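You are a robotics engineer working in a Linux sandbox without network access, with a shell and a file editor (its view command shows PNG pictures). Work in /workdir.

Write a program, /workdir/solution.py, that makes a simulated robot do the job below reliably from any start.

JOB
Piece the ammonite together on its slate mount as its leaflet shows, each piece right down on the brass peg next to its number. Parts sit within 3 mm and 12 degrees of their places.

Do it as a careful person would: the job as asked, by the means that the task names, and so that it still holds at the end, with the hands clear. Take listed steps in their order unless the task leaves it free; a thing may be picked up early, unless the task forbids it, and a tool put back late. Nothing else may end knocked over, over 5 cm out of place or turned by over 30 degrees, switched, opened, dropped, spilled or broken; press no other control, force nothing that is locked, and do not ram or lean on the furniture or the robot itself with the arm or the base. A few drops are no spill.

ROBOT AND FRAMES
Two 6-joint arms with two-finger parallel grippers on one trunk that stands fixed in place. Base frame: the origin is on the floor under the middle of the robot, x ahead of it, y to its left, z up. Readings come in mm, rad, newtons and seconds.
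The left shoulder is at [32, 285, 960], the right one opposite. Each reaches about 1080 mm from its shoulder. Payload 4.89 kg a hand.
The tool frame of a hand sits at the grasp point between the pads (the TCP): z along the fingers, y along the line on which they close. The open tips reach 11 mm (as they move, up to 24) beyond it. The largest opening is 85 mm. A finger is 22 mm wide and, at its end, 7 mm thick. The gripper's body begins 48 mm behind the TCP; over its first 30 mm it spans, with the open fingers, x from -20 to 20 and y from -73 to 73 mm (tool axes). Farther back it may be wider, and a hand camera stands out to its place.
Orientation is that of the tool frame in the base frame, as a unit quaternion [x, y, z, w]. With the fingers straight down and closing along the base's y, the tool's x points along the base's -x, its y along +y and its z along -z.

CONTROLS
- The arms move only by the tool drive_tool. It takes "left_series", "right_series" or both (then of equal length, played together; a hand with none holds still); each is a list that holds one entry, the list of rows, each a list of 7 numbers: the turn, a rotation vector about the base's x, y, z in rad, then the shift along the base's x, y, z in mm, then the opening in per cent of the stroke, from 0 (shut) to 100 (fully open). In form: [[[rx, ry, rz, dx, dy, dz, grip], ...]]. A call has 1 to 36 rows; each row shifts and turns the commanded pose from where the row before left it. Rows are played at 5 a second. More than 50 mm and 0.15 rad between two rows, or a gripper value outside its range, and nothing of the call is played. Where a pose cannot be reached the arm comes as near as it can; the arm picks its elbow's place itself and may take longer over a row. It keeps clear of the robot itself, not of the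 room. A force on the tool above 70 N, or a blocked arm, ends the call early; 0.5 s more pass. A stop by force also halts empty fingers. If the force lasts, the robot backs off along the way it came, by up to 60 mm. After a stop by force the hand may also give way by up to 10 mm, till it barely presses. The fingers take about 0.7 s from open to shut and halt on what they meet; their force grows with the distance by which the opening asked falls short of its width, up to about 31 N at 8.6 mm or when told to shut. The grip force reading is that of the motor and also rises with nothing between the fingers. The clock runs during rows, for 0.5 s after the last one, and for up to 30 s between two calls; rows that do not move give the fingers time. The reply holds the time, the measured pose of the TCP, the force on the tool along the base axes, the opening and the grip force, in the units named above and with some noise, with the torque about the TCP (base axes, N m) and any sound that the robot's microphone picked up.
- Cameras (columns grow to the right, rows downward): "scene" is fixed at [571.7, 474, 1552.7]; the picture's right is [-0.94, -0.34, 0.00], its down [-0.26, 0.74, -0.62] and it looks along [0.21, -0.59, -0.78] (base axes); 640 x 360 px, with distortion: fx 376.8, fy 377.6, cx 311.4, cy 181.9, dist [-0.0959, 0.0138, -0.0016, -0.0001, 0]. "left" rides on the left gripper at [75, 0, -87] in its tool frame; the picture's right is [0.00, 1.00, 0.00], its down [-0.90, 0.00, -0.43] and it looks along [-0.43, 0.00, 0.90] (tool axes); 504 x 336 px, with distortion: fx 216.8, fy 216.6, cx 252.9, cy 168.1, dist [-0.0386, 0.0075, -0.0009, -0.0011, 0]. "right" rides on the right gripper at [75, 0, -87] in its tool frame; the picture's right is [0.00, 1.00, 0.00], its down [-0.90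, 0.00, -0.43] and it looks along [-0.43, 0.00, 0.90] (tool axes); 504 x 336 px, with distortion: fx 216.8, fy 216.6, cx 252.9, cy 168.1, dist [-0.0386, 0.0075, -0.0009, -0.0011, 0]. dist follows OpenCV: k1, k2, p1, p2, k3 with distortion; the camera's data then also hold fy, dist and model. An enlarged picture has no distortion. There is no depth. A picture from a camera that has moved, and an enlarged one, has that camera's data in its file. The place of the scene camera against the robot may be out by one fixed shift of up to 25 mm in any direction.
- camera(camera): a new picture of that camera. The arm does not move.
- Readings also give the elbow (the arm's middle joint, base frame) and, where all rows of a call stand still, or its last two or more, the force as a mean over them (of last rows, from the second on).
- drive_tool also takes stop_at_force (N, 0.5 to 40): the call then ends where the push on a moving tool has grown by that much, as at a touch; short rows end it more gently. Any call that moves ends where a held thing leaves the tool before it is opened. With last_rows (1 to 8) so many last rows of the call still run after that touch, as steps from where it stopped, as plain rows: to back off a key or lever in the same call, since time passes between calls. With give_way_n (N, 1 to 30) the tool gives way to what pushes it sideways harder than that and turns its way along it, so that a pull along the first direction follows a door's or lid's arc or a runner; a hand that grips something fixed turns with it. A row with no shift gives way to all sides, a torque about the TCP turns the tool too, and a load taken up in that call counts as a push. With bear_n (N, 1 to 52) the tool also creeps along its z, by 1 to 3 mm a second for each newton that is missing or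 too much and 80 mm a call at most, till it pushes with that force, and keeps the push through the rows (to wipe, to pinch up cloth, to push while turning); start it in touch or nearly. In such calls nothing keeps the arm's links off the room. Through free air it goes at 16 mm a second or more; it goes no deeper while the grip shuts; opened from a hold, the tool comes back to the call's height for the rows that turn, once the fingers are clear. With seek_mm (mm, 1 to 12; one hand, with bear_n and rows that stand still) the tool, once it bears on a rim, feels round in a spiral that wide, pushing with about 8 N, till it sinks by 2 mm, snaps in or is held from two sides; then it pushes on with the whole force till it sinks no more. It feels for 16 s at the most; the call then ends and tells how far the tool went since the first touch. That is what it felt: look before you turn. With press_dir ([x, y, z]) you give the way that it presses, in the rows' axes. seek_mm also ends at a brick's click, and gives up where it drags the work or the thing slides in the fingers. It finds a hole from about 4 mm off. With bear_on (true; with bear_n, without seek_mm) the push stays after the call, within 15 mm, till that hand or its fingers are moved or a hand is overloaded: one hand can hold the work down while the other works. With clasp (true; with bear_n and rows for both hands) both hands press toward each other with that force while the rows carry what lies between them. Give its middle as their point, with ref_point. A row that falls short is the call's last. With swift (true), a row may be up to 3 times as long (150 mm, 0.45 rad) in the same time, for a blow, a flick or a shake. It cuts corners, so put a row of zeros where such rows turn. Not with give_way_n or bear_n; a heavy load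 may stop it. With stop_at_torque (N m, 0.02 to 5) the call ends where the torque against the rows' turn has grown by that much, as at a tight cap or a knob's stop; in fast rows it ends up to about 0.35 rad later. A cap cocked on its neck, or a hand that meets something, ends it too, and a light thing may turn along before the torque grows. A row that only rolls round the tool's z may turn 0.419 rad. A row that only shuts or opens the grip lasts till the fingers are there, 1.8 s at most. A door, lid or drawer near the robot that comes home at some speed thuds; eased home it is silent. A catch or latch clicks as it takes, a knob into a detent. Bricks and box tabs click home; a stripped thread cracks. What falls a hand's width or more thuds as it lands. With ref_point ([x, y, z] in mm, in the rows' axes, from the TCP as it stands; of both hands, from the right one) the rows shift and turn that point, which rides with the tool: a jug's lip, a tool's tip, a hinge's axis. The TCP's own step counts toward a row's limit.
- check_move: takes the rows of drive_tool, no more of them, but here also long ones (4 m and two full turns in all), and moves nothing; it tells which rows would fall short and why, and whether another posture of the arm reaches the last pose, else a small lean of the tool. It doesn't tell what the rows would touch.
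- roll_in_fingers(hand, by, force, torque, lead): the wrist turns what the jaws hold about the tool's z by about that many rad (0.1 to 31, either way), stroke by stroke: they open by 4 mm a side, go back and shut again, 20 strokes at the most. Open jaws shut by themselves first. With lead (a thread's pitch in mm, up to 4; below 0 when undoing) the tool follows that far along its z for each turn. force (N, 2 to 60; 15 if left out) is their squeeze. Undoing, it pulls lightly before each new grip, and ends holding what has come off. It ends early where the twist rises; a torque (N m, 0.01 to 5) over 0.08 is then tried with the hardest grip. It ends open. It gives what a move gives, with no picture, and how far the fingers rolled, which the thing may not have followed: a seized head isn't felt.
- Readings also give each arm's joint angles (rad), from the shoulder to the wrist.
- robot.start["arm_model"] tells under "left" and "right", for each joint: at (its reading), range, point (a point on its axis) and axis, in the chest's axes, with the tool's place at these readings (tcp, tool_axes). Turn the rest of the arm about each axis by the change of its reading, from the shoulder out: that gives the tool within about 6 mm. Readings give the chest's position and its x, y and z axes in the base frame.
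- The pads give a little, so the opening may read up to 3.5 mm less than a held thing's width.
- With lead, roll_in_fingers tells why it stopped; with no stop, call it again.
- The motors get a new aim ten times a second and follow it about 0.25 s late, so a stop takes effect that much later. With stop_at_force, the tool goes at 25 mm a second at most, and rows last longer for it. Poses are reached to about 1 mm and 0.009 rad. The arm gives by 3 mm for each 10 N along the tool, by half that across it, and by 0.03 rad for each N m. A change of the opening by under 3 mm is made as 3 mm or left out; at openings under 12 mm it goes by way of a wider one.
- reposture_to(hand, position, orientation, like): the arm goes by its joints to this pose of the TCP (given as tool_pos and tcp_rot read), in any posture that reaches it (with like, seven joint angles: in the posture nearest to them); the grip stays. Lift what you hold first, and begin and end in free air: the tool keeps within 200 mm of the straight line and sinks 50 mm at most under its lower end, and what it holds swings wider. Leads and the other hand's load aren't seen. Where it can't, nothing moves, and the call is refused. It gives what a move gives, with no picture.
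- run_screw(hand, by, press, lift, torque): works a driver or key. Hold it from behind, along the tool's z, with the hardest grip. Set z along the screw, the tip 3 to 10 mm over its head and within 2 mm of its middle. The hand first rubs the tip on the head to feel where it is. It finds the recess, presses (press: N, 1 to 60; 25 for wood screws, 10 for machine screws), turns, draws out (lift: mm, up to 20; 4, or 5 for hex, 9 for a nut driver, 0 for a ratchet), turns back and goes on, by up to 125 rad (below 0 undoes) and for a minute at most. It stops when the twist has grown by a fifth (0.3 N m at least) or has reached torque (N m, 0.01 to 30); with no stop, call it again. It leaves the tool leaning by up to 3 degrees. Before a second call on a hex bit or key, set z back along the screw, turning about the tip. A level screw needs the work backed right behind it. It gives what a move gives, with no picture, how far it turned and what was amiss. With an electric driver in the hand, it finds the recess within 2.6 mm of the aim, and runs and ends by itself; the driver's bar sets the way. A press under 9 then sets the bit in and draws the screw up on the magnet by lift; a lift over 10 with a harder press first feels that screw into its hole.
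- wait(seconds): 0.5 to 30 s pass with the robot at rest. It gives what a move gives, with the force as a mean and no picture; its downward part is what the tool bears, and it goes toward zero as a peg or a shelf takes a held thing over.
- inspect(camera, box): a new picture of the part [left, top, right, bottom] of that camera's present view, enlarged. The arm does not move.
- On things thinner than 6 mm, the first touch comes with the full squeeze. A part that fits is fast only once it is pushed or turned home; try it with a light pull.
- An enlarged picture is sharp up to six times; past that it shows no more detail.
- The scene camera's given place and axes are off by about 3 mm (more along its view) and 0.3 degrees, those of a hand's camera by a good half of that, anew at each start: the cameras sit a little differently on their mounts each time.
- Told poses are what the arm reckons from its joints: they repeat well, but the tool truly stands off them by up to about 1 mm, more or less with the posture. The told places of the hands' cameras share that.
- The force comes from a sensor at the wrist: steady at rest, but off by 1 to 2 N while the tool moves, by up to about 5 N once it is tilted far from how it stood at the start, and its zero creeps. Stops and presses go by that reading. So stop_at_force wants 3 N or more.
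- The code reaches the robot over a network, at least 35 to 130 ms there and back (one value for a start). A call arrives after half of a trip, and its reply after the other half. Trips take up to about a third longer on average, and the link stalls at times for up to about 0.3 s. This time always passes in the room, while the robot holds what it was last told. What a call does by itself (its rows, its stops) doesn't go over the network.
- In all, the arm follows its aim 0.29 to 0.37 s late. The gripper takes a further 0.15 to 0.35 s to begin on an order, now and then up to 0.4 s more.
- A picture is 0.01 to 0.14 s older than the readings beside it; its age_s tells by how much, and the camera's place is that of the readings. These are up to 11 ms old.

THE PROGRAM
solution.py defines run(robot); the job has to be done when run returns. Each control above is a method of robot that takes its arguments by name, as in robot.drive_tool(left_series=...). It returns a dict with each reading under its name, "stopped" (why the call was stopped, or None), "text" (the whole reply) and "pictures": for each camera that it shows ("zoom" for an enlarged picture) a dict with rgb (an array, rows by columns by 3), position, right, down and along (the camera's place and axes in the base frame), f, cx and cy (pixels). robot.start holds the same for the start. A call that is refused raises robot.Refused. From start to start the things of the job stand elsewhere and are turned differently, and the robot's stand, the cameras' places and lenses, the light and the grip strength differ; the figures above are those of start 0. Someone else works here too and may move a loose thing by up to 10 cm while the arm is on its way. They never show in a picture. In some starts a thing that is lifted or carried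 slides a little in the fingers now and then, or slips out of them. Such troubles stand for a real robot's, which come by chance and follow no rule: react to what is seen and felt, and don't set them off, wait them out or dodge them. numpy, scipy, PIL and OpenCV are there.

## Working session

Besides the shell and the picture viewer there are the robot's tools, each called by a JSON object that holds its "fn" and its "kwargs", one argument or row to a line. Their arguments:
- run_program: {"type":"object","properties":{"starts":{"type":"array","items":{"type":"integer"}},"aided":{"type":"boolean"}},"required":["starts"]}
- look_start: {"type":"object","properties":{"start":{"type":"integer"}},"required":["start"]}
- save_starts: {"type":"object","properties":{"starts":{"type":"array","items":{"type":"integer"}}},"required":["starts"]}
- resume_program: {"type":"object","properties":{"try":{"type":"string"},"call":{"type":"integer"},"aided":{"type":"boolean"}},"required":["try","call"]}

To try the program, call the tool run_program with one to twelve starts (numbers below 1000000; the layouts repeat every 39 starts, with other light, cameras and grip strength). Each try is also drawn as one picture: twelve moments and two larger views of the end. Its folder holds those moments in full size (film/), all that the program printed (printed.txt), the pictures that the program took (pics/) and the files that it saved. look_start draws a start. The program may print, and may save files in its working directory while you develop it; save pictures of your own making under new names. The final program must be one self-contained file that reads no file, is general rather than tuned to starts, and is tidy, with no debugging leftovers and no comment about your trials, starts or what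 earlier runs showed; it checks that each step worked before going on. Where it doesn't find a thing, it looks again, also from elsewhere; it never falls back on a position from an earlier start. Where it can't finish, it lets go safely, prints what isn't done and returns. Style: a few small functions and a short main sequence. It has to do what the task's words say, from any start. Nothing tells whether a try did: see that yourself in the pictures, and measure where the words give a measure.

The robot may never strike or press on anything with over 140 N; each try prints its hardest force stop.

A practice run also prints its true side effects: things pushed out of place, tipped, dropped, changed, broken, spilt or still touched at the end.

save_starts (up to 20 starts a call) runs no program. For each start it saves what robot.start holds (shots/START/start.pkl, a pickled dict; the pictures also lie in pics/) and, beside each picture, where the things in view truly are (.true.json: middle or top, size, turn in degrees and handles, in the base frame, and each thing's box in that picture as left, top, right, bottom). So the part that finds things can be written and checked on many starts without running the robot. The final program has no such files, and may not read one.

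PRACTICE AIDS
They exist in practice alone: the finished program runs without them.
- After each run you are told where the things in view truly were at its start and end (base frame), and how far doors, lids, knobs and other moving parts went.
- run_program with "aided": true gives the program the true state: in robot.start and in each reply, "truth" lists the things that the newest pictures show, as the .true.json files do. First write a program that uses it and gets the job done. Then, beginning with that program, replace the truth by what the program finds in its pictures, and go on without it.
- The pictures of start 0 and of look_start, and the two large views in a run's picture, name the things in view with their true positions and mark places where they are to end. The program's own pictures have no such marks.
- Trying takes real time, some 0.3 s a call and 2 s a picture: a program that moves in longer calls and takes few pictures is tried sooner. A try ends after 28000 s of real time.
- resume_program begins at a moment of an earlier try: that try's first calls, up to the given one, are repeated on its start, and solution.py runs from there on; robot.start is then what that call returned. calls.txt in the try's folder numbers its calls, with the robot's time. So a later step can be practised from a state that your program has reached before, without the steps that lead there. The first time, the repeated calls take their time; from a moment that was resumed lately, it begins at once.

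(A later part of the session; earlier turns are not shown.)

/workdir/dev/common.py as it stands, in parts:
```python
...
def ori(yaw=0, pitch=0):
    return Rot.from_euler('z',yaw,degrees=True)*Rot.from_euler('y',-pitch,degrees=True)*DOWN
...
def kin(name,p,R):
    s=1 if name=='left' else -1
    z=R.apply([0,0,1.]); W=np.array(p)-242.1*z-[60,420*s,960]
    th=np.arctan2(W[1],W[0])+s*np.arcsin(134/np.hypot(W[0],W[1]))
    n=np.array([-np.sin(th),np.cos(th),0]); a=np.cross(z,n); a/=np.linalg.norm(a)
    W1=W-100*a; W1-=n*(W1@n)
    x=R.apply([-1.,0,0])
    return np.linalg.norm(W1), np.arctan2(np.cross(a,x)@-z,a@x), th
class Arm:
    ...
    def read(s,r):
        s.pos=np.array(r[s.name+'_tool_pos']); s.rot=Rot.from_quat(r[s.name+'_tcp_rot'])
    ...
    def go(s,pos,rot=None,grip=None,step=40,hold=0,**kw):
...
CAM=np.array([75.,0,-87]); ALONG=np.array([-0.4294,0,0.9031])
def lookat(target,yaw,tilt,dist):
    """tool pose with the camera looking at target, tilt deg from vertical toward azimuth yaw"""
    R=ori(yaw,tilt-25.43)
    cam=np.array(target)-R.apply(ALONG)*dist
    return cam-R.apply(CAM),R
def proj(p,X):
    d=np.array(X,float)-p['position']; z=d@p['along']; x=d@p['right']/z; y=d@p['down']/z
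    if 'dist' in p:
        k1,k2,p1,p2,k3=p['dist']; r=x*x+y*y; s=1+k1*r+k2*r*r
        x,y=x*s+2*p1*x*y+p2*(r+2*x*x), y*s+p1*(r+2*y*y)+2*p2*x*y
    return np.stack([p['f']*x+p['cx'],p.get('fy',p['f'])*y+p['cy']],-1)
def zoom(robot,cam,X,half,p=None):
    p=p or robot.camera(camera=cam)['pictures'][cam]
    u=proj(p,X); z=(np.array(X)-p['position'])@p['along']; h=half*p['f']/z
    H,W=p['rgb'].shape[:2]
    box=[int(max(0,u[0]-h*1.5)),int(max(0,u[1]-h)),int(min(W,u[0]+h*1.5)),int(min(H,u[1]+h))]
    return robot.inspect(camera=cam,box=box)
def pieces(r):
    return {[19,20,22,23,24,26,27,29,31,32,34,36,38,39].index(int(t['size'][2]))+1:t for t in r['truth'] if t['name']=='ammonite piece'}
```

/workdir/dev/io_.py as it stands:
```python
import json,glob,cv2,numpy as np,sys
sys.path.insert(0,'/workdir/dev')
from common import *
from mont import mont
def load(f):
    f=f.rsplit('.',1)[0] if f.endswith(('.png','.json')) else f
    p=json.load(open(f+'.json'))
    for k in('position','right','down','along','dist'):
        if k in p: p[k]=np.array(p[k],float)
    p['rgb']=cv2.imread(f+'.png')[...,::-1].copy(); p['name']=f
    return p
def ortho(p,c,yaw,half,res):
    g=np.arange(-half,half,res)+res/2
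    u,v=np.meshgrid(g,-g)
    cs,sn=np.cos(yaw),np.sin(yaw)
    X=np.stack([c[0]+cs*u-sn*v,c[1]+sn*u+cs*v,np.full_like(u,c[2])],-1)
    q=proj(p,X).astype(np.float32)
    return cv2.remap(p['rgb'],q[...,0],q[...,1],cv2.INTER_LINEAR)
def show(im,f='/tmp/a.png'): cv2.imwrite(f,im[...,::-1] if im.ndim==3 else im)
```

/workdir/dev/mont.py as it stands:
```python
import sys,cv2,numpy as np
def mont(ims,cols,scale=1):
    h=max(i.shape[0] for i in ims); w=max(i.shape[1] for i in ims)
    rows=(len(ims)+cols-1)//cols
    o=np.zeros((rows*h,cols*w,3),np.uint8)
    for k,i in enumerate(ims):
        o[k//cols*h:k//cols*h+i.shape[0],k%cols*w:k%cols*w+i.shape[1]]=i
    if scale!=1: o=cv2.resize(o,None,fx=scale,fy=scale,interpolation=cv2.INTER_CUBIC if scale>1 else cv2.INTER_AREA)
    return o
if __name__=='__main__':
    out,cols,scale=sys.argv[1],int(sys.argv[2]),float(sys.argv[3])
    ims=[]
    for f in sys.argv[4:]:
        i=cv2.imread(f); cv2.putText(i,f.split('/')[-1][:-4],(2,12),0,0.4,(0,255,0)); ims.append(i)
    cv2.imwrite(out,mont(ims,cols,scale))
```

View /tmp/a.png

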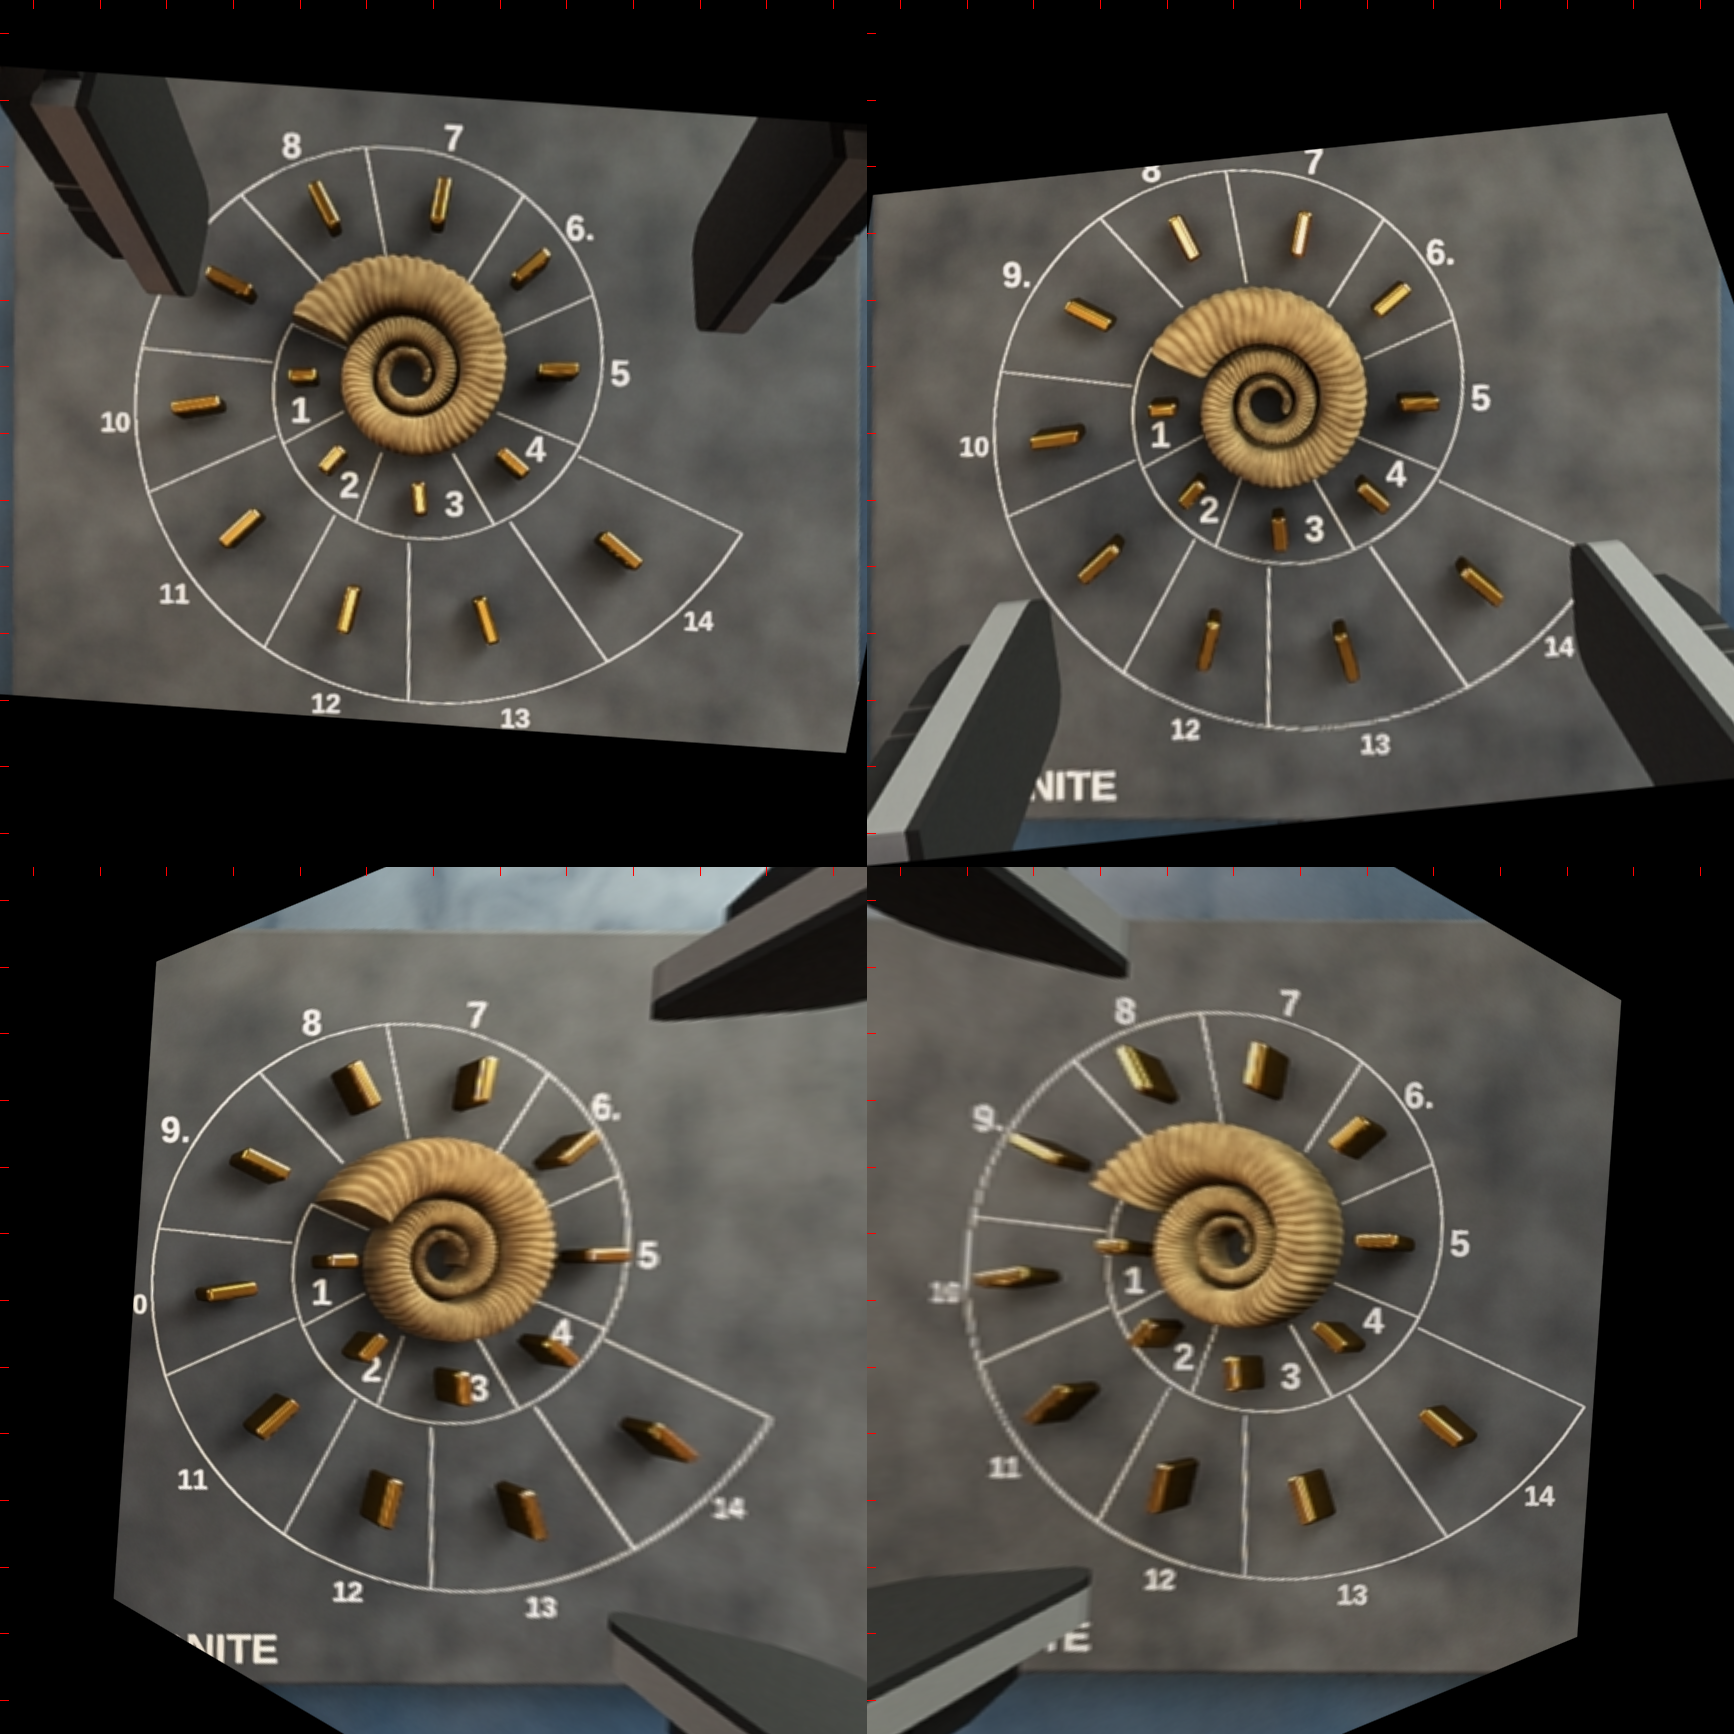

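```bash
cd /workdir; cat dev/common.py > solution.py; cat >> solution.py <<'EOF'
def save(r,tag):
    p=dict(r['pictures']['zoom']); LOG.append((tag,p))
LOG=[]
def run(robot):
    L=Arm(robot,'left'); R=Arm(robot,'right')
    m=[t for t in robot.start['truth'] if t['name']=='slate mount'][0]
    c=np.array(m['centre'])
    P=pieces(robot.start)
    for A,s in ((L,1),(R,-1)):
        home=A.pos.copy()
        for yaw,tilt in ((0,15),(-100*s,30),(150*s,20),(70*s,35)):
            p,r=lookat(c,yaw,tilt,220)
            A.go(p,r,hold=3)
            pic=robot.camera(camera=A.name)['pictures'][A.name]
            LOG.append((('mount',A.name,A.pos.copy(),A.rot.as_quat(),m),dict(pic)))
            for d in ([-40,-45,0],[-40,45,0],[45,-40,0],[45,45,0]):
                save(zoom(robot,A.name,c+d,45,pic),('mount',A.name,A.pos.copy(),A.rot.as_quat(),m))
        for k,t in P.items():
            if (t['centre'][1]-c[1])*s<0: continue
            for yaw,tilt in ((-120,48),(-50,48),(0,20),(40,52),(115,48),(165*s,10)):
                t=P[k]
                p,r=lookat(t['centre'],yaw,tilt,200)
                if kin(A.name,p,r)[0]>805 or (p+r.apply(CAM))[0]>1060: continue
                A.go(p,r,hold=2)
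                q=robot.camera(camera=A.name); P.update(pieces(q)); t=P[k]
                try: save(zoom(robot,A.name,t['centre'],max(t['size'])*0.62,q['pictures'][A.name]),(k,A.name,A.pos.copy(),A.rot.as_quat(),t))
                except robot.Refused as e: print(e)
        A.go([520,380*s,1000],ori(0))
    pickle.dump(LOG,open('log.pkl','wb'))
EOF
```

```text
(no output)
```

{"fn": "run_program", "kwargs": {
  "starts": [25,19],
  "aided": true
}}

```text
start 25: the program ran to its end; ended at 403 s after 292 calls; force stops 0; side effects: none; picture: runs/006_start25/film.png
truly, at the start (base frame, mm): slate mount middle [757.0, 5.0, 754.0], turned -86.0 degrees; ammonite piece middle [737.0, -184.0, 750.0], turned 144.0 degrees; ammonite piece middle [809.0, 297.0, 750.0], turned 178.0 degrees; ammonite piece middle [679.0, -320.0, 751.0], turned -106.0 degrees; ammonite piece middle [954.0, 165.0, 751.0], turned -162.0 degrees; ammonite piece middle [631.0, 364.0, 752.0], turned 42.0 degrees; ammonite piece middle [823.0, -207.0, 753.0], turned 149.0 degrees; ammonite piece middle [895.0, -292.0, 754.0], turned -111.0 degrees; ammonite piece middle [796.0, 207.0, 754.0], turned -133.0 degrees; ammonite piece middle [760.0, -323.0, 755.0], turned 40.0 degrees; ammonite piece middle [871.0, 223.0, 756.0], turned -9.0 degrees; ammonite piece middle [671.0, -217.0, 757.0], turned -19.0 degrees; ammonite piece middle [700.0, 286.0, 758.0], turned -135.0 degrees; ammonite piece middle [904.0, -203.0, 759.0], turned -142.0 degrees; ammonite piece middle [674.0, 192.0, 760.0], turned 80.0 degrees
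truly, at the end (base frame, mm): slate mount middle [757.0, 5.0, 754.0], turned -86.0 degrees; ammonite piece middle [737.0, -184.0, 750.0], turned 144.0 degrees; ammonite piece middle [809.0, 297.0, 750.0], turned 178.0 degrees; ammonite piece middle [679.0, -320.0, 751.0], turned -106.0 degrees; ammonite piece middle [954.0, 165.0, 751.0], turned -162.0 degrees; ammonite piece middle [631.0, 364.0, 752.0], turned 42.0 degrees; ammonite piece middle [823.0, -207.0, 753.0], turned 149.0 degrees; ammonite piece middle [895.0, -292.0, 754.0], turned -111.0 degrees; ammonite piece middle [796.0, 207.0, 754.0], turned -133.0 degrees; ammonite piece middle [760.0, -323.0, 755.0], turned 40.0 degrees; ammonite piece middle [871.0, 223.0, 756.0], turned -9.0 degrees; ammonite piece middle [671.0, -217.0, 757.0], turned -19.0 degrees; ammonite piece middle [700.0, 286.0, 758.0], turned -135.0 degrees; ammonite piece middle [904.0, -203.0, 759.0], turned -142.0 degrees; ammonite piece middle [674.0, 192.0, 760.0], turned 80.0 degrees
 [ 893.  -292.   848.2] -> [ 892.1 -292.1  847.6] rot err 0.006 reach 768 None 308.8 [0.1, 0.1, -0.3] 85.2 0.0
right go [ 855.5 -325.2  832.9] -> [ 855.5 -325.4  833.3] rot err 0.006 reach 608 None 311.8 [-1.2, 0.8, 0.9] 85.2 0.0
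right go [ 914.4 -333.7  836.3] -> [ 914.3 -333.6  836.3] rot err 0.005 reach 796 None 315.8 [-0.9, 1.0, 0.3] 85.2 0.2
right go [ 881.1 -295.7  847.1] -> [ 879.3 -294.9  848.5] rot err 0.005 reach 665 None 325.6 [-0.5, -0.5, 0.4] 85.2 0.1
right go [ 783.  -283.2  837.3] -> [ 783.2 -282.9  837. ] rot err 0.008 reach 702 None 328.8 [0.4, -1.0, -0.9] 85.2 0.0
right go [ 730.4 -287.8  837.3] -> [ 730.2 -287.6  836.9] rot err 0.005 reach 538 None 332.4 [-0.3, -0.8, -0.5] 85.2 0.0
right go [ 758.  -323.   849.2] -> [ 758.2 -323.1  848.8] rot err 0.004 reach 631 None 335.7 [-0.4, 0.2, -0.2] 85.2 0.2
right go [ 720.5 -356.2  833.9] -> [ 720.5 -355.9  833.9] rot err 0.003 reach 470 None 338.7 [-0.9, 0.3, 1.1] 85.2 0.1
right go [ 779.4 -364.7  837.3] -> [ 779.3 -364.2  836.1] rot err 0.005 reach 662 None 342.7 [-1.3, 0.6, 0.4] 85.2 0.1
right go [ 746.1 -326.7  848.1] -> [ 744.3 -325.6  848.1] rot err 0.005 reach 526 None 352.5 [-0.1, -0.5, 0.2] 85.2 0.0
right go [ 694.  -177.2  839.3] -> [ 694.4 -177.   839.1] rot err 0.008 reach 659 None 355.7 [0.1, -1.4, -0.9] 85.2 0.0
right go [ 641.4 -181.8  839.3] -> [ 641.1 -182.5  839.5] rot err 0.003 reach 500 None 359.5 [-0.1, -1.0, -0.2] 85.2 0.0
right go [ 669.  -217.   851.2] -> [ 669.3 -217.4  851.7] rot err 0.006 reach 568 None 362.7 [-0.2, 0.3, -0.8] 85.2 0.1
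right go [ 631.5 -250.2  835.9] -> [ 631.2 -249.9  835.2] rot err 0.006 reach 391 None 365.7 [-0.9, 0.7, 1.2] 85.2 0.1
right go [ 690.4 -258.7  839.3] -> [ 690.3 -258.1  839.2] rot err 0.005 reach 576 None 369.8 [-0.9, 0.7, 0.3] 85.2 0.1
right go [ 657.1 -220.7  850.1] -> [ 655.4 -219.2  850.8] rot err 0.005 reach 463 None 379.6 [-0.5, -0.3, 0.4] 85.2 0.0
right go [ 874.4 -167.8  841.3] -> [ 874.3 -168.2  840.6] rot err 0.006 reach 717 None 384.2 [-0.3, -1.3, -0.4] 85.2 0.0
right go [ 902.  -203.   853.2] -> [ 902.  -203.3  853.9] rot err 0.006 reach 795 None 387.5 [0.0, 0.0, -0.1] 85.2 0.1
right go [ 864.5 -236.2  837.9] -> [ 864.6 -236.   837.9] rot err 0.009 reach 627 None 390.5 [-0.7, 0.3, 0.9] 85.2 0.1
right go [ 890.1 -206.7  852.1] -> [ 889.8 -208.6  851.7] rot err 0.005 reach 692 None 397.3 [-1.0, -0.6, 0.5] 85.2 0.1
right go [ 520 -380 1000] -> [ 519.1 -380.8  998.6] rot err 0.006 reach 443 None 402.8 [0.1, -0.2, -0.2] 85.2 0.1

start 19: the program ran to its end; ended at 401 s after 282 calls; force stops 0; side effects: none; picture: runs/006_start19/film.png
truly, at the start (base frame, mm): slate mount middle [771.0, 48.0, 754.0], turned -94.0 degrees; ammonite piece middle [826.0, -183.0, 750.0], turned 158.0 degrees; ammonite piece middle [860.0, 392.0, 750.0], turned 153.0 degrees; ammonite piece middle [723.0, -248.0, 751.0], turned 133.0 degrees; ammonite piece middle [889.0, 331.0, 751.0], turned -153.0 degrees; ammonite piece middle [623.0, 369.0, 752.0], turned 77.0 degrees; ammonite piece middle [835.0, -123.0, 753.0], turned -63.0 degrees; ammonite piece middle [928.0, -276.0, 754.0], turned -91.0 degrees; ammonite piece middle [830.0, 259.0, 754.0], turned -10.0 degrees; ammonite piece middle [820.0, -261.0, 755.0], turned 167.0 degrees;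 ammonite piece middle [906.0, 219.0, 756.0], turned 178.0 degrees; ammonite piece middle [647.0, -162.0, 757.0], turned 75.0 degrees; ammonite piece middle [698.0, 378.0, 758.0], turned -164.0 degrees; ammonite piece middle [931.0, -166.0, 759.0], turned 166.0 degrees; ammonite piece middle [627.0, 261.0, 760.0], turned -157.0 degrees
truly, at the end (base frame, mm): slate mount middle [771.0, 48.0, 754.0], turned -94.0 degrees; ammonite piece middle [826.0, -183.0, 750.0], turned 158.0 degrees; ammonite piece middle [860.0, 392.0, 750.0], turned 153.0 degrees; ammonite piece middle [723.0, -248.0, 751.0], turned 133.0 degrees; ammonite piece middle [889.0, 331.0, 751.0], turned -153.0 degrees; ammonite piece middle [623.0, 369.0, 752.0], turned 77.0 degrees; ammonite piece middle [835.0, -123.0, 753.0], turned -63.0 degrees; ammonite piece middle [928.0, -276.0, 754.0], turned -91.0 degrees; ammonite piece middle [830.0, 259.0, 754.0], turned -10.0 degrees; ammonite piece middle [820.0, -261.0, 755.0], turned 167.0 degrees; ammonite piece middle [906.0, 219.0, 756.0], turned 178.0 degrees; ammonite piece middle [647.0, -162.0, 757.0], turned 75.0 degrees; ammonite piece middle [698.0, 378.0, 758.0], turned -164.0 degrees; ammonite piece middle [931.0, -166.0, 759.0], turned 166.0 degrees; ammonite piece middle [627.0, 261.0, 760.0], turned -157.0 degrees
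 821.1 -126.7  846.1] -> [ 819.3 -127.9  846.6] rot err 0.020 reach 650 None 305.5 [0.9, -0.9, -0.4] 85.2 0.1
right go [ 898.4 -240.8  836.3] -> [ 898.8 -238.3  835.8] rot err 0.020 reach 714 None 310.2 [-0.1, 0.1, -0.7] 85.2 0.0
right go [ 926.  -276.   848.2] -> [ 925.3 -276.1  847.8] rot err 0.002 reach 803 None 313.6 [-0.4, -0.4, 0.9] 85.2 0.1
right go [ 888.5 -309.2  832.9] -> [ 889.  -309.2  832.8] rot err 0.004 reach 642 None 316.7 [1.0, -0.4, 0.1] 85.2 0.0
right go [ 914.1 -279.7  847.1] -> [ 914.1 -278.9  846.7] rot err 0.007 reach 700 None 323.7 [0.8, -0.7, -0.3] 85.2 0.1
right go [ 843.  -221.2  837.3] -> [ 843.1 -220.8  838.3] rot err 0.006 reach 779 None 327.0 [-0.7, -0.9, 0.9] 85.2 0.0
right go [ 790.4 -225.8  837.3] -> [ 789.9 -225.5  836.8] rot err 0.011 reach 616 None 330.8 [0.3, -0.4, -0.1] 85.2 0.1
right go [ 818.  -261.   849.2] -> [ 818.4 -260.5  848.8] rot err 0.006 reach 700 None 334.1 [-0.2, -0.7, 0.3] 85.2 0.0
right go [ 780.5 -294.2  833.9] -> [ 780.5 -293.9  833.6] rot err 0.006 reach 534 None 337.3 [1.6, -0.3, -0.3] 85.2 0.0
right go [ 839.4 -302.7  837.3] -> [ 839.3 -301.7  837.7] rot err 0.005 reach 721 None 341.5 [0.2, -0.7, 0.5] 85.2 0.0
right go [ 806.1 -264.7  848.1] -> [ 804.2 -266.8  849.1] rot err 0.006 reach 596 None 351.4 [1.0, -0.5, 0.0] 85.2 0.0
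right go [ 670.  -122.2  839.3] -> [ 670.3 -122.1  839.1] rot err 0.003 reach 664 None 354.7 [-1.0, -0.3, 1.2] 85.2 0.2
right go [ 617.4 -126.8  839.3] -> [ 617.4 -126.5  839. ] rot err 0.002 reach 511 None 358.5 [0.5, -0.4, -0.3] 85.2 0.1
right go [ 645.  -162.   851.2] -> [ 645.6 -161.9  851.1] rot err 0.003 reach 565 None 361.8 [-0.2, -0.1, 1.2] 85.2 0.0
right go [ 607.5 -195.2  835.9] -> [ 608.  -194.9  836.3] rot err 0.008 reach 382 None 365.0 [1.5, -0.4, -0.2] 85.2 0.2
right go [ 666.4 -203.7  839.3] -> [ 666.6 -203.6  839.2] rot err 0.008 reach 560 None 369.1 [0.0, -0.9, 1.1] 85.2 0.0
right go [ 633.1 -165.7  850.1] -> [ 632.1 -166.7  850.8] rot err 0.014 reach 461 None 379.2 [1.1, -0.5, -0.2] 85.2 0.0
right go [ 901.4 -130.8  841.3] -> [ 899.7 -128.7  840.2] rot err 0.018 reach 757 None 383.9 [-0.3, -0.4, -0.3] 85.2 0.1
right go [ 891.5 -199.2  837.9] -> [ 892.1 -199.5  838.4] rot err 0.006 reach 661 None 388.5 [1.3, -0.6, -0.2] 85.2 0.1
right go [ 917.1 -169.7  852.1] -> [ 917.6 -168.3  852.8] rot err 0.004 reach 728 None 395.4 [0.9, -1.1, -0.4] 85.2 0.1
right go [ 520 -380 1000] -> [ 519.6 -379.7  999.6] rot err 0.011 reach 443 None 401.0 [0.9, -0.6, 0.3] 85.2 0.1
```

```bash
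cd /workdir; ls runs/006_start25; python3 - <<'EOF'
import sys; sys.path.insert(0,'/workdir/dev')
from io_ import *
for s in (25,19):
    LOG=pickle.load(open(f'runs/006_start{s}/log.pkl','rb'))
    from collections import Counter
    print(Counter(t[0] for t,p in LOG))
    ims=[]
    for k in range(1,15):
        v=[cv2.resize(p['rgb'][:,60:444],None,fx=0.43,fy=0.43,interpolation=cv2.INTER_AREA) for t,p in LOG if t[0]==k]
        v+= [np.zeros_like(v[0])]*(6-len(v)); ims+=v
    cv2.imwrite(f'/tmp/s{s}.png',mont(ims,12)[...,::-1])
EOF
```

```text
calls.txt
film
film.png
log.pkl
pics
printed.txt
solution.py
Counter({'mount': 40, 2: 6, 5: 6, 8: 6, 12: 6, 14: 6, 1: 6, 3: 6, 6: 6, 9: 6, 11: 6, 10: 5, 7: 5, 13: 4, 4: 3})
Counter({'mount': 40, 2: 6, 5: 6, 8: 6, 12: 6, 14: 6, 3: 6, 9: 6, 11: 6, 4: 5, 1: 5, 6: 5, 10: 4, 7: 4, 13: 3})
```

View /tmp/s25.png

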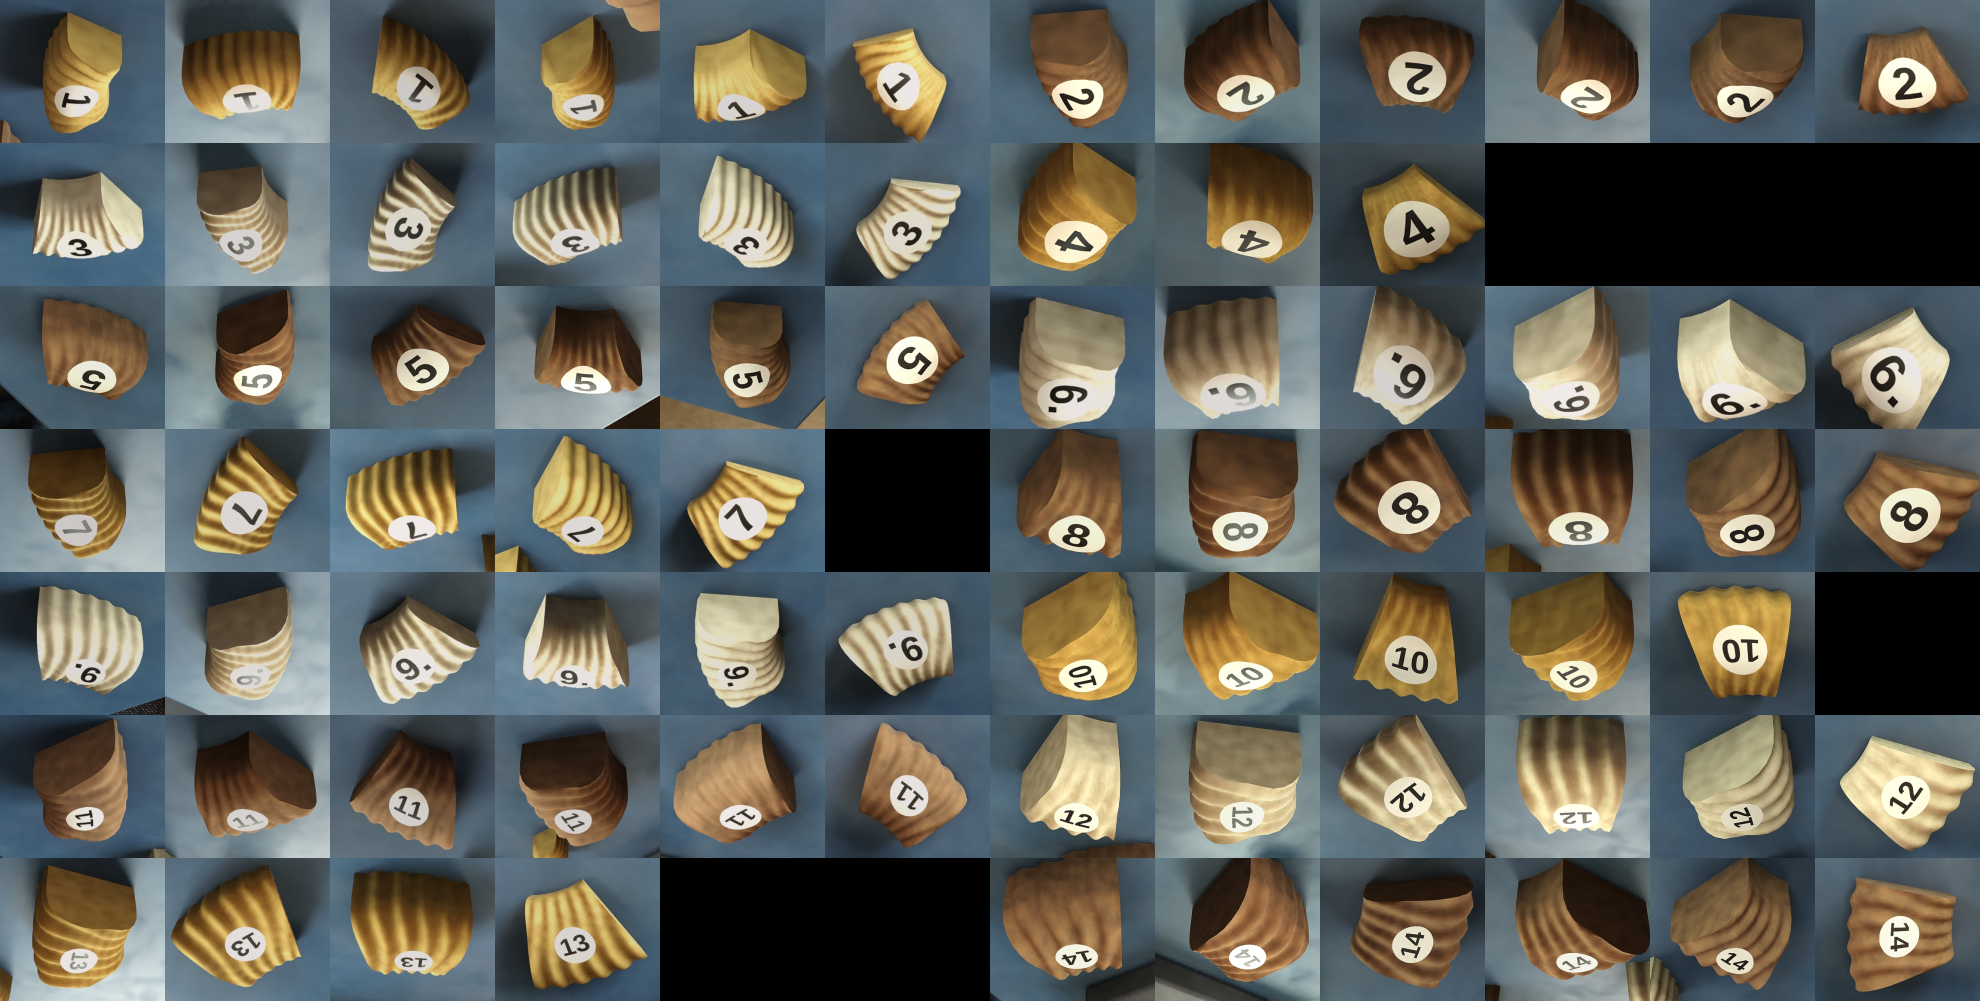

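View /tmp/s19.png

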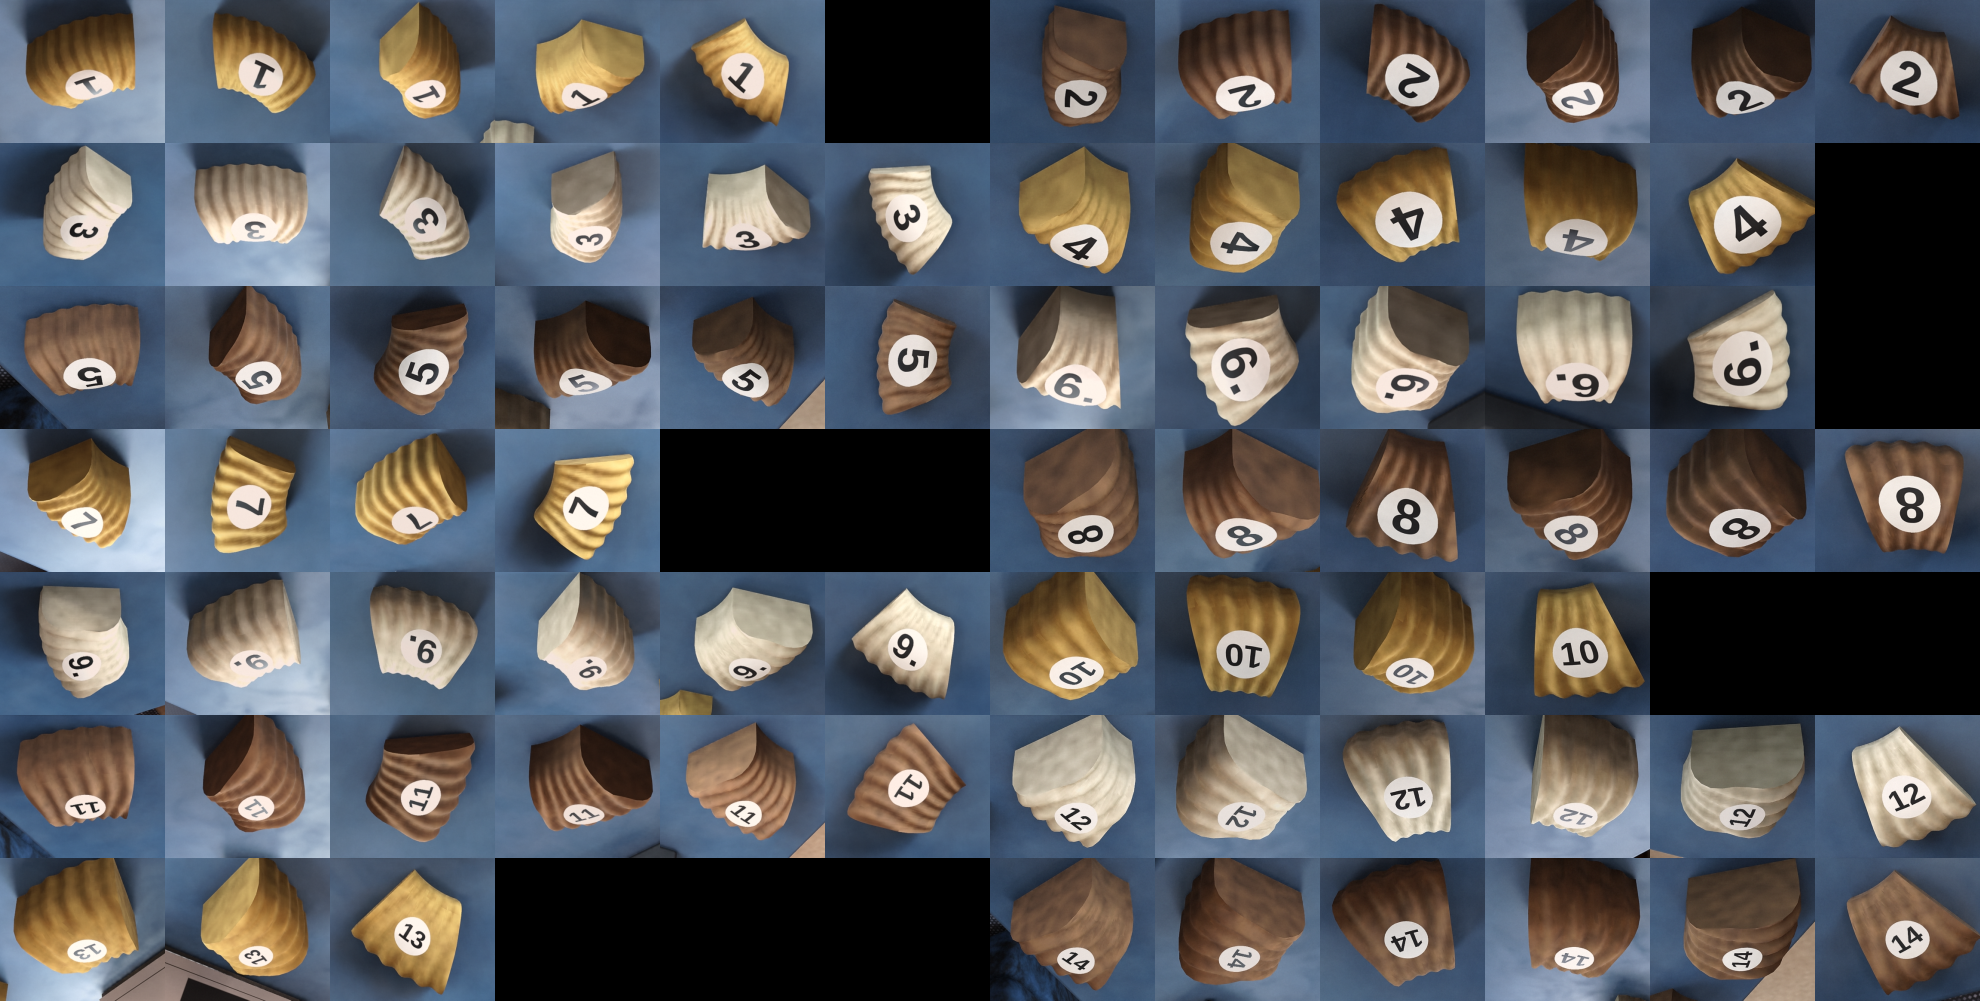

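```bash
cd /workdir; cat > dev/fitmount.py <<'EOF'
import sys; sys.path.insert(0,'/workdir/dev')
from io_ import *
from scipy.optimize import least_squares
from scipy.ndimage import map_coordinates, gaussian_filter1d
px=np.array([(293,324),(283,443),(357,521),(493,523),(578,445),(593,297),(524,195),(366,148),(242,195),(143,349),(150,491),(265,646),(409,700),(606,660),(742,535)],float)
d=(px-[408,373])*[0.3,-0.3]; th=np.unwrap(np.arctan2(d[:,1],d[:,0])); r=np.hypot(*d.T)
b,la=np.polyfit(th,np.log(r),1); print(np.degrees(th).round(1),b,np.exp(la),np.exp(b*2*np.pi))
def linepts(b,la,th,off):
    t=np.linspace(th[0]+.05,th[-1]-.02,420); r=np.exp(la+b*t)+off
    P=[np.stack([r*np.cos(t),r*np.sin(t)],1)]; T=[np.stack([b*np.cos(t)-np.sin(t),b*np.sin(t)+np.cos(t)],1)]
    for a in th[1:]:
        r=np.exp(la+b*a)*np.linspace(0.58,0.95,16); e=np.array([np.cos(a),np.sin(a)])
        P.append(r[:,None]*e); T.append(np.tile(e,(16,1)))
    P=np.vstack(P);T=np.vstack(T); T/=np.linalg.norm(T,axis=1)[:,None]
    return P,np.stack([-T[:,1],T[:,0]],1)
def adjust(p,x):
    """camera moved by x[:3] (own axes) and turned by x[3:]"""
    A=np.stack([p['right'],p['down'],p['along']],1); U,_,V=np.linalg.svd(A); A=U@V
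    q=dict(p); q['position']=p['position']+A@x[:3]; A=A@Rot.from_rotvec(x[3:]/200).as_matrix()
    q['right'],q['down'],q['along']=A.T; return q
def world(P,m):
    c,s=np.cos(m[3]),np.sin(m[3]); z=P[:,2] if P.shape[1]>2 else 0*P[:,0]
    return np.stack([m[0]+c*P[:,0]-s*P[:,1],m[1]+s*P[:,0]+c*P[:,1],m[2]+z],1)
def ridge(p,m,P,N,rng):
    g=p['rgb'].min(2).astype(float); s=np.arange(-rng-1.5,rng+1.5,0.1)
    X=P[:,None]+N[:,None]*s[None,:,None]; uv=proj(p,world(X.reshape(-1,2),m)).reshape(len(P),-1,2)
    I=map_coordinates(g,[uv[...,1],uv[...,0]],order=3,cval=np.nan,prefilter=False)
    I=gaussian_filter1d(I,3,axis=1); R=np.minimum(I[:,15:-15]-I[:,:-30],I[:,15:-15]-I[:,30:])
    ok=np.isfinite(R).all(1); R=np.nan_to_num(R); I=np.nan_to_num(I)
    C=I[:,15:-15]-(I[:,:-30]+I[:,30:])/2; C[R<12]=0
    j=C.argmax(1).clip(1,C.shape[1]-2); i=np.arange(len(P))
    den=C[i,j-1]-2*C[i,j]+C[i,j+1]; dj=np.where(den<0,(C[i,j-1]-C[i,j+1])/(2*den-1e-9),0).clip(-1,1)
    ok&=R[i,j]>22
    o=s[15+j]+dj*.1
    return ok,proj(p,world(P+N*o[:,None],m))
def backproj(p,uv,m):
    x=(uv-[p['cx'],p['cy']])/p['f']; d=x[:,:1]*p['right']+x[:,1:]*p['down']+p['along']
    X=p['position']+d*((m[2]-p['position'][2])/d[:,2:]); X=X[:,:2]-m[:2]; c,s=np.cos(m[3]),np.sin(m[3])
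    return np.stack([c*X[:,0]+s*X[:,1],-s*X[:,0]+c*X[:,1]],1)
if __name__=='__main__':
    V=[];M=[];poses={}
    for ri,s in enumerate((25,19)):
        LOG=pickle.load(open(f'runs/006_start{s}/log.pkl','rb'))
        for t,p in LOG:
            if t[0]=='mount' and 'dist' not in p:
                key=(ri,tuple(t[2])); V.append((ri,ri*2+(t[1]=='right'),poses.setdefault(key,len(poses)),p)); m=t[4]
        y=np.radians(m['yaw']); M.append([*world(np.array([[-7.5,14.5]]),[*m['centre'],y])[0],y])
    M=np.array(M); nP=len(poses)
    x=np.r_[b,la,0,th[1:-1],th[-1],M.ravel(),np.zeros(24),np.zeros(nP*6)]
    def unpack(x): return x[0],x[1],x[2],np.r_[th[0],x[3:17]],x[17:25].reshape(2,4),x[25:49].reshape(4,6),x[49:].reshape(-1,6)
    for it,rng in enumerate((6,5,3,1.5,1,0.7)):
        b,la,off,T,M_,H,E=unpack(x); P,N=linepts(b,la,T,off)
        obs=[ridge(adjust(p,H[h]+E[e]),M_[ri],P,N,rng) for ri,h,e,p in V]
        def res(x):
            b,la,off,T,M_,H,E=unpack(x); P,N=linepts(b,la,T,off); o=[]
            for (ri,h,e,p),(ok,uv) in zip(V,obs):
                r=((backproj(adjust(p,H[h]+E[e]),uv[ok],M_[ri])-P[ok])*N[ok]).sum(1)
                o.append(np.sign(r)*np.sqrt(np.log1p((r/(rng/5))**2))*(rng/5)/0.15)
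            return np.r_[np.concatenate(o),E.ravel()/(0.4 if it>1 else 0.02),H.ravel()/np.tile([2,2,2,.6,.6,.6],4),(M_[:,3]-M[:,3])/0.005,off/(0.01 if it<3 else 2)]
        sol=least_squares(res,x,x_scale='jac',max_nfev=12); x=sol.x
        print(rng,sum(o[0].sum() for o in obs),np.median(abs(sol.fun))*0.15)
    b,la,off,T,M_,H,E=unpack(x); np.set_printoptions(precision=3,suppress=True,linewidth=150)
    print(b,np.exp(b*2*np.pi),np.exp(la),off,np.degrees(T),np.diff(np.degrees(T)),np.exp(la+b*T)); print(M_,np.degrees(M_[:,3]));print(H);print(E)
    pickle.dump((x,V,unpack(x)),open('dev/mount.pkl','wb'))
EOF
time python3 dev/fitmount.py
```

```text
[156.9 209.2 251.  299.5 337.  382.3 416.9 460.6 493.  534.8 564.6 602.4
 630.2 664.6 694.1] 0.11257501803314755 28.227644945792733 2.0285671355294226
6 12636 0.07053466755525342
5 12170 0.11312099642649306
3 11346 0.05967379697500886
1.5 4033 0.044211433437719834
1 0 0.001976433654200634
0.7 2317 0.1677197505566991
0.01568427521427124 1.1035664998686363 6.073083645627369 1.0117097102014958 [     156.922      196.657      237.06       286.128      331.605 -6092926.522      419.832      461.969      486.295 21143162.247      565.166
      596.129      628.851      655.247      693.498] [       39.736        40.403        49.067        45.477  -6093258.127   6093346.354        42.137        24.326  21142675.952 -21142597.081
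        30.963        32.722        26.397        38.25 ] [6.34  6.409 6.48  6.568 6.65  0.    6.813 6.892 6.938   inf 7.089 7.15  7.214 7.266 7.343]
[[758.22    5.91  822.424  -1.496]
 [772.457  47.747 825.454  -1.646]] [-85.737 -94.303]
[[-0.322  3.099 10.556  0.919  0.198 -0.107]
 [ 0.337  0.979  2.666 -0.125 -0.194  0.547]
 [-0.342  2.883  8.835 -0.105  0.469  1.315]
 [-0.227  2.022  1.611  0.377  0.261 -1.242]]
[[ 0.217 -0.594  0.365  0.517  0.113  0.033]
 [ 0.587  0.391  0.007 -0.237  0.336 -0.049]
 [ 0.162 -0.438 -0.241  0.199  0.102  0.022]
 [-0.301  0.713  0.216 -0.255 -0.278 -0.03 ]
 [ 0.156 -0.524  0.225  0.446  0.081 -0.085]
 [-0.116  0.217 -0.113 -0.283 -0.207  0.178]
 [-0.175 -0.323 -0.137  0.218 -0.093 -0.2  ]
 [-0.049  0.561 -0.034 -0.342  0.026  0.429]
 [ 0.428 -0.827 -0.024  0.61   0.32  -0.083]
 [-0.007  0.713  0.345 -0.163  0.155  0.225]
 [-0.128 -0.242  0.565  0.275 -0.034  0.3  ]
 [-0.235  0.563 -0.303 -0.808 -0.266  0.132]
 [ 0.196 -0.151  0.086  0.132  0.152 -0.025]
 [-0.993  0.095  0.05  -0.071 -0.738 -0.132]
 [ 0.237  0.012 -0.035  0.117  0.221 -0.67 ]
 [ 0.     0.     0.    -0.     0.    -0.   ]]/workdir/dev/fitmount.py:12: RuntimeWarning: overflow encountered in exp
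  r=np.exp(la+b*a)*np.linspace(0.58,0.95,16); e=np.array([np.cos(a),np.sin(a)])
/workdir/dev/fitmount.py:22: RuntimeWarning: invalid value encountered in multiply
  c,s=np.cos(m[3]),np.sin(m[3]); z=P[:,2] if P.shape[1]>2 else 0*P[:,0]
/workdir/dev/fitmount.py:23: RuntimeWarning: invalid value encountered in add
  return np.stack([m[0]+c*P[:,0]-s*P[:,1],m[1]+s*P[:,0]+c*P[:,1],m[2]+z],1)
/workdir/dev/fitmount.py:23: RuntimeWarning: invalid value encountered in subtract
  return np.stack([m[0]+c*P[:,0]-s*P[:,1],m[1]+s*P[:,0]+c*P[:,1],m[2]+z],1)
/workdir/dev/fitmount.py:63: RuntimeWarning: overflow encountered in exp
  print(b,np.exp(b*2*np.pi),np.exp(la),off,np.degrees(T),np.diff(np.degrees(T)),np.exp(la+b*T)); print(M_,np.degrees(M_[:,3]));print(H);print(E)

real	0m42.840s
user	0m51.316s
sys	0m0.582s
```

```bash
cd /workdir; python3 - <<'EOF'
import re
s=open('dev/fitmount.py').read()
s=s.replace("""        def res(x):""","""        nn=[]
        for (ri,h,e,p),(ok,uv) in zip(V,obs):
            q=adjust(p,H[h]+E[e]); a=proj(q,world(P,M_[ri])); t=proj(q,world(P+N[:,::-1]*[.1,-.1],M_[ri]))-a
            nn.append(t[:,::-1]*[1,-1]/np.linalg.norm(t,axis=1)[:,None]*220/p['f'])
        def res(x):""")
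s=s.replace("""            for (ri,h,e,p),(ok,uv) in zip(V,obs):
                r=((backproj(adjust(p,H[h]+E[e]),uv[ok],M_[ri])-P[ok])*N[ok]).sum(1)""","""            for (ri,h,e,p),(ok,uv),n in zip(V,obs,nn):
                r=((uv[ok]-proj(adjust(p,H[h]+E[e]),world(P[ok],M_[ri])))*n[ok]).sum(1)""")
s=s.replace("(rng/5)/0.15)","(rng/5)/0.3)").replace("off/(0.01 if it<3 else 2)]","off/(0.01 if it<3 else 2),(T-th)/(0.003 if it<2 else 0.1)]")
open('dev/fitmount.py','w').write(s)
EOF
time python3 dev/fitmount.py
```

```text
[156.9 209.2 251.  299.5 337.  382.3 416.9 460.6 493.  534.8 564.6 602.4
 630.2 664.6 694.1] 0.11257501803314755 28.227644945792733 2.0285671355294226
6 12636 0.03790232852351716
5 13189 0.03050578252390388
3 13677 0.014287966432371946
1.5 13975 0.013010073489785737
1 14037 0.013383411255089683
0.7 14098 0.013303469398655128
0.11030347022320543 1.9998199338612803 28.398826303109804 -0.7501474624396413 [156.922 208.13  250.122 300.1   338.089 384.144 418.054 461.033 493.032 534.04  564.12  602.036 630.143 665.077 695.062] [51.208 41.992 49.978 37.989 46.055 33.91  42.978 31.999 41.008 30.08  37.916 28.107 34.934 29.985] [ 38.415  42.395  45.965  50.607  54.447  59.495  63.508  68.986  73.37   79.397  84.13   90.501  95.533 102.179 108.251]
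[[769.837  14.244 758.06   -1.505]
 [784.905  54.422 757.794  -1.637]] [-86.22  -93.774]
[[-1.617  0.237  0.092 -0.346 -0.609 -0.302]
 [ 0.755 -2.43   0.487  0.07   0.267 -0.017]
 [-2.398 -0.176  2.203 -0.646  0.345  0.101]
 [-1.735  1.205 -3.129  0.31   0.098  0.472]]
[[-0.082  0.155 -0.075 -0.118  0.129  0.027]
 [ 0.196  0.     0.009  0.309  0.043  0.032]
 [ 0.015 -0.386  0.022 -0.106 -0.328 -0.168]
 [-0.194  0.24   0.048 -0.239 -0.114 -0.026]
 [ 0.089 -0.106 -0.07  -0.166  0.021  0.022]
 [ 0.337  0.08   0.095 -0.033 -0.157 -0.165]
 [-0.057 -0.006  0.087  0.122  0.08  -0.007]
 [-0.339 -0.065 -0.092  0.108  0.175  0.143]
 [ 0.334  0.062  0.1   -0.16  -0.036 -0.018]
 [-0.077 -0.466 -0.321 -0.306  0.098  0.083]
 [-0.37   0.021 -0.013  0.104  0.046  0.108]
 [ 0.018  0.377  0.321  0.075  0.045 -0.128]
 [-0.54   0.105  0.013  0.09  -0.196 -0.075]
 [ 0.382 -0.466 -0.275  0.429  0.04   0.106]
 [ 0.245  0.35  -0.032 -0.088  0.313  0.226]
 [-0.156  0.059  0.169 -0.293 -0.113 -0.047]]
real	0m35.812s
user	0m42.909s
sys	0m0.628s
```

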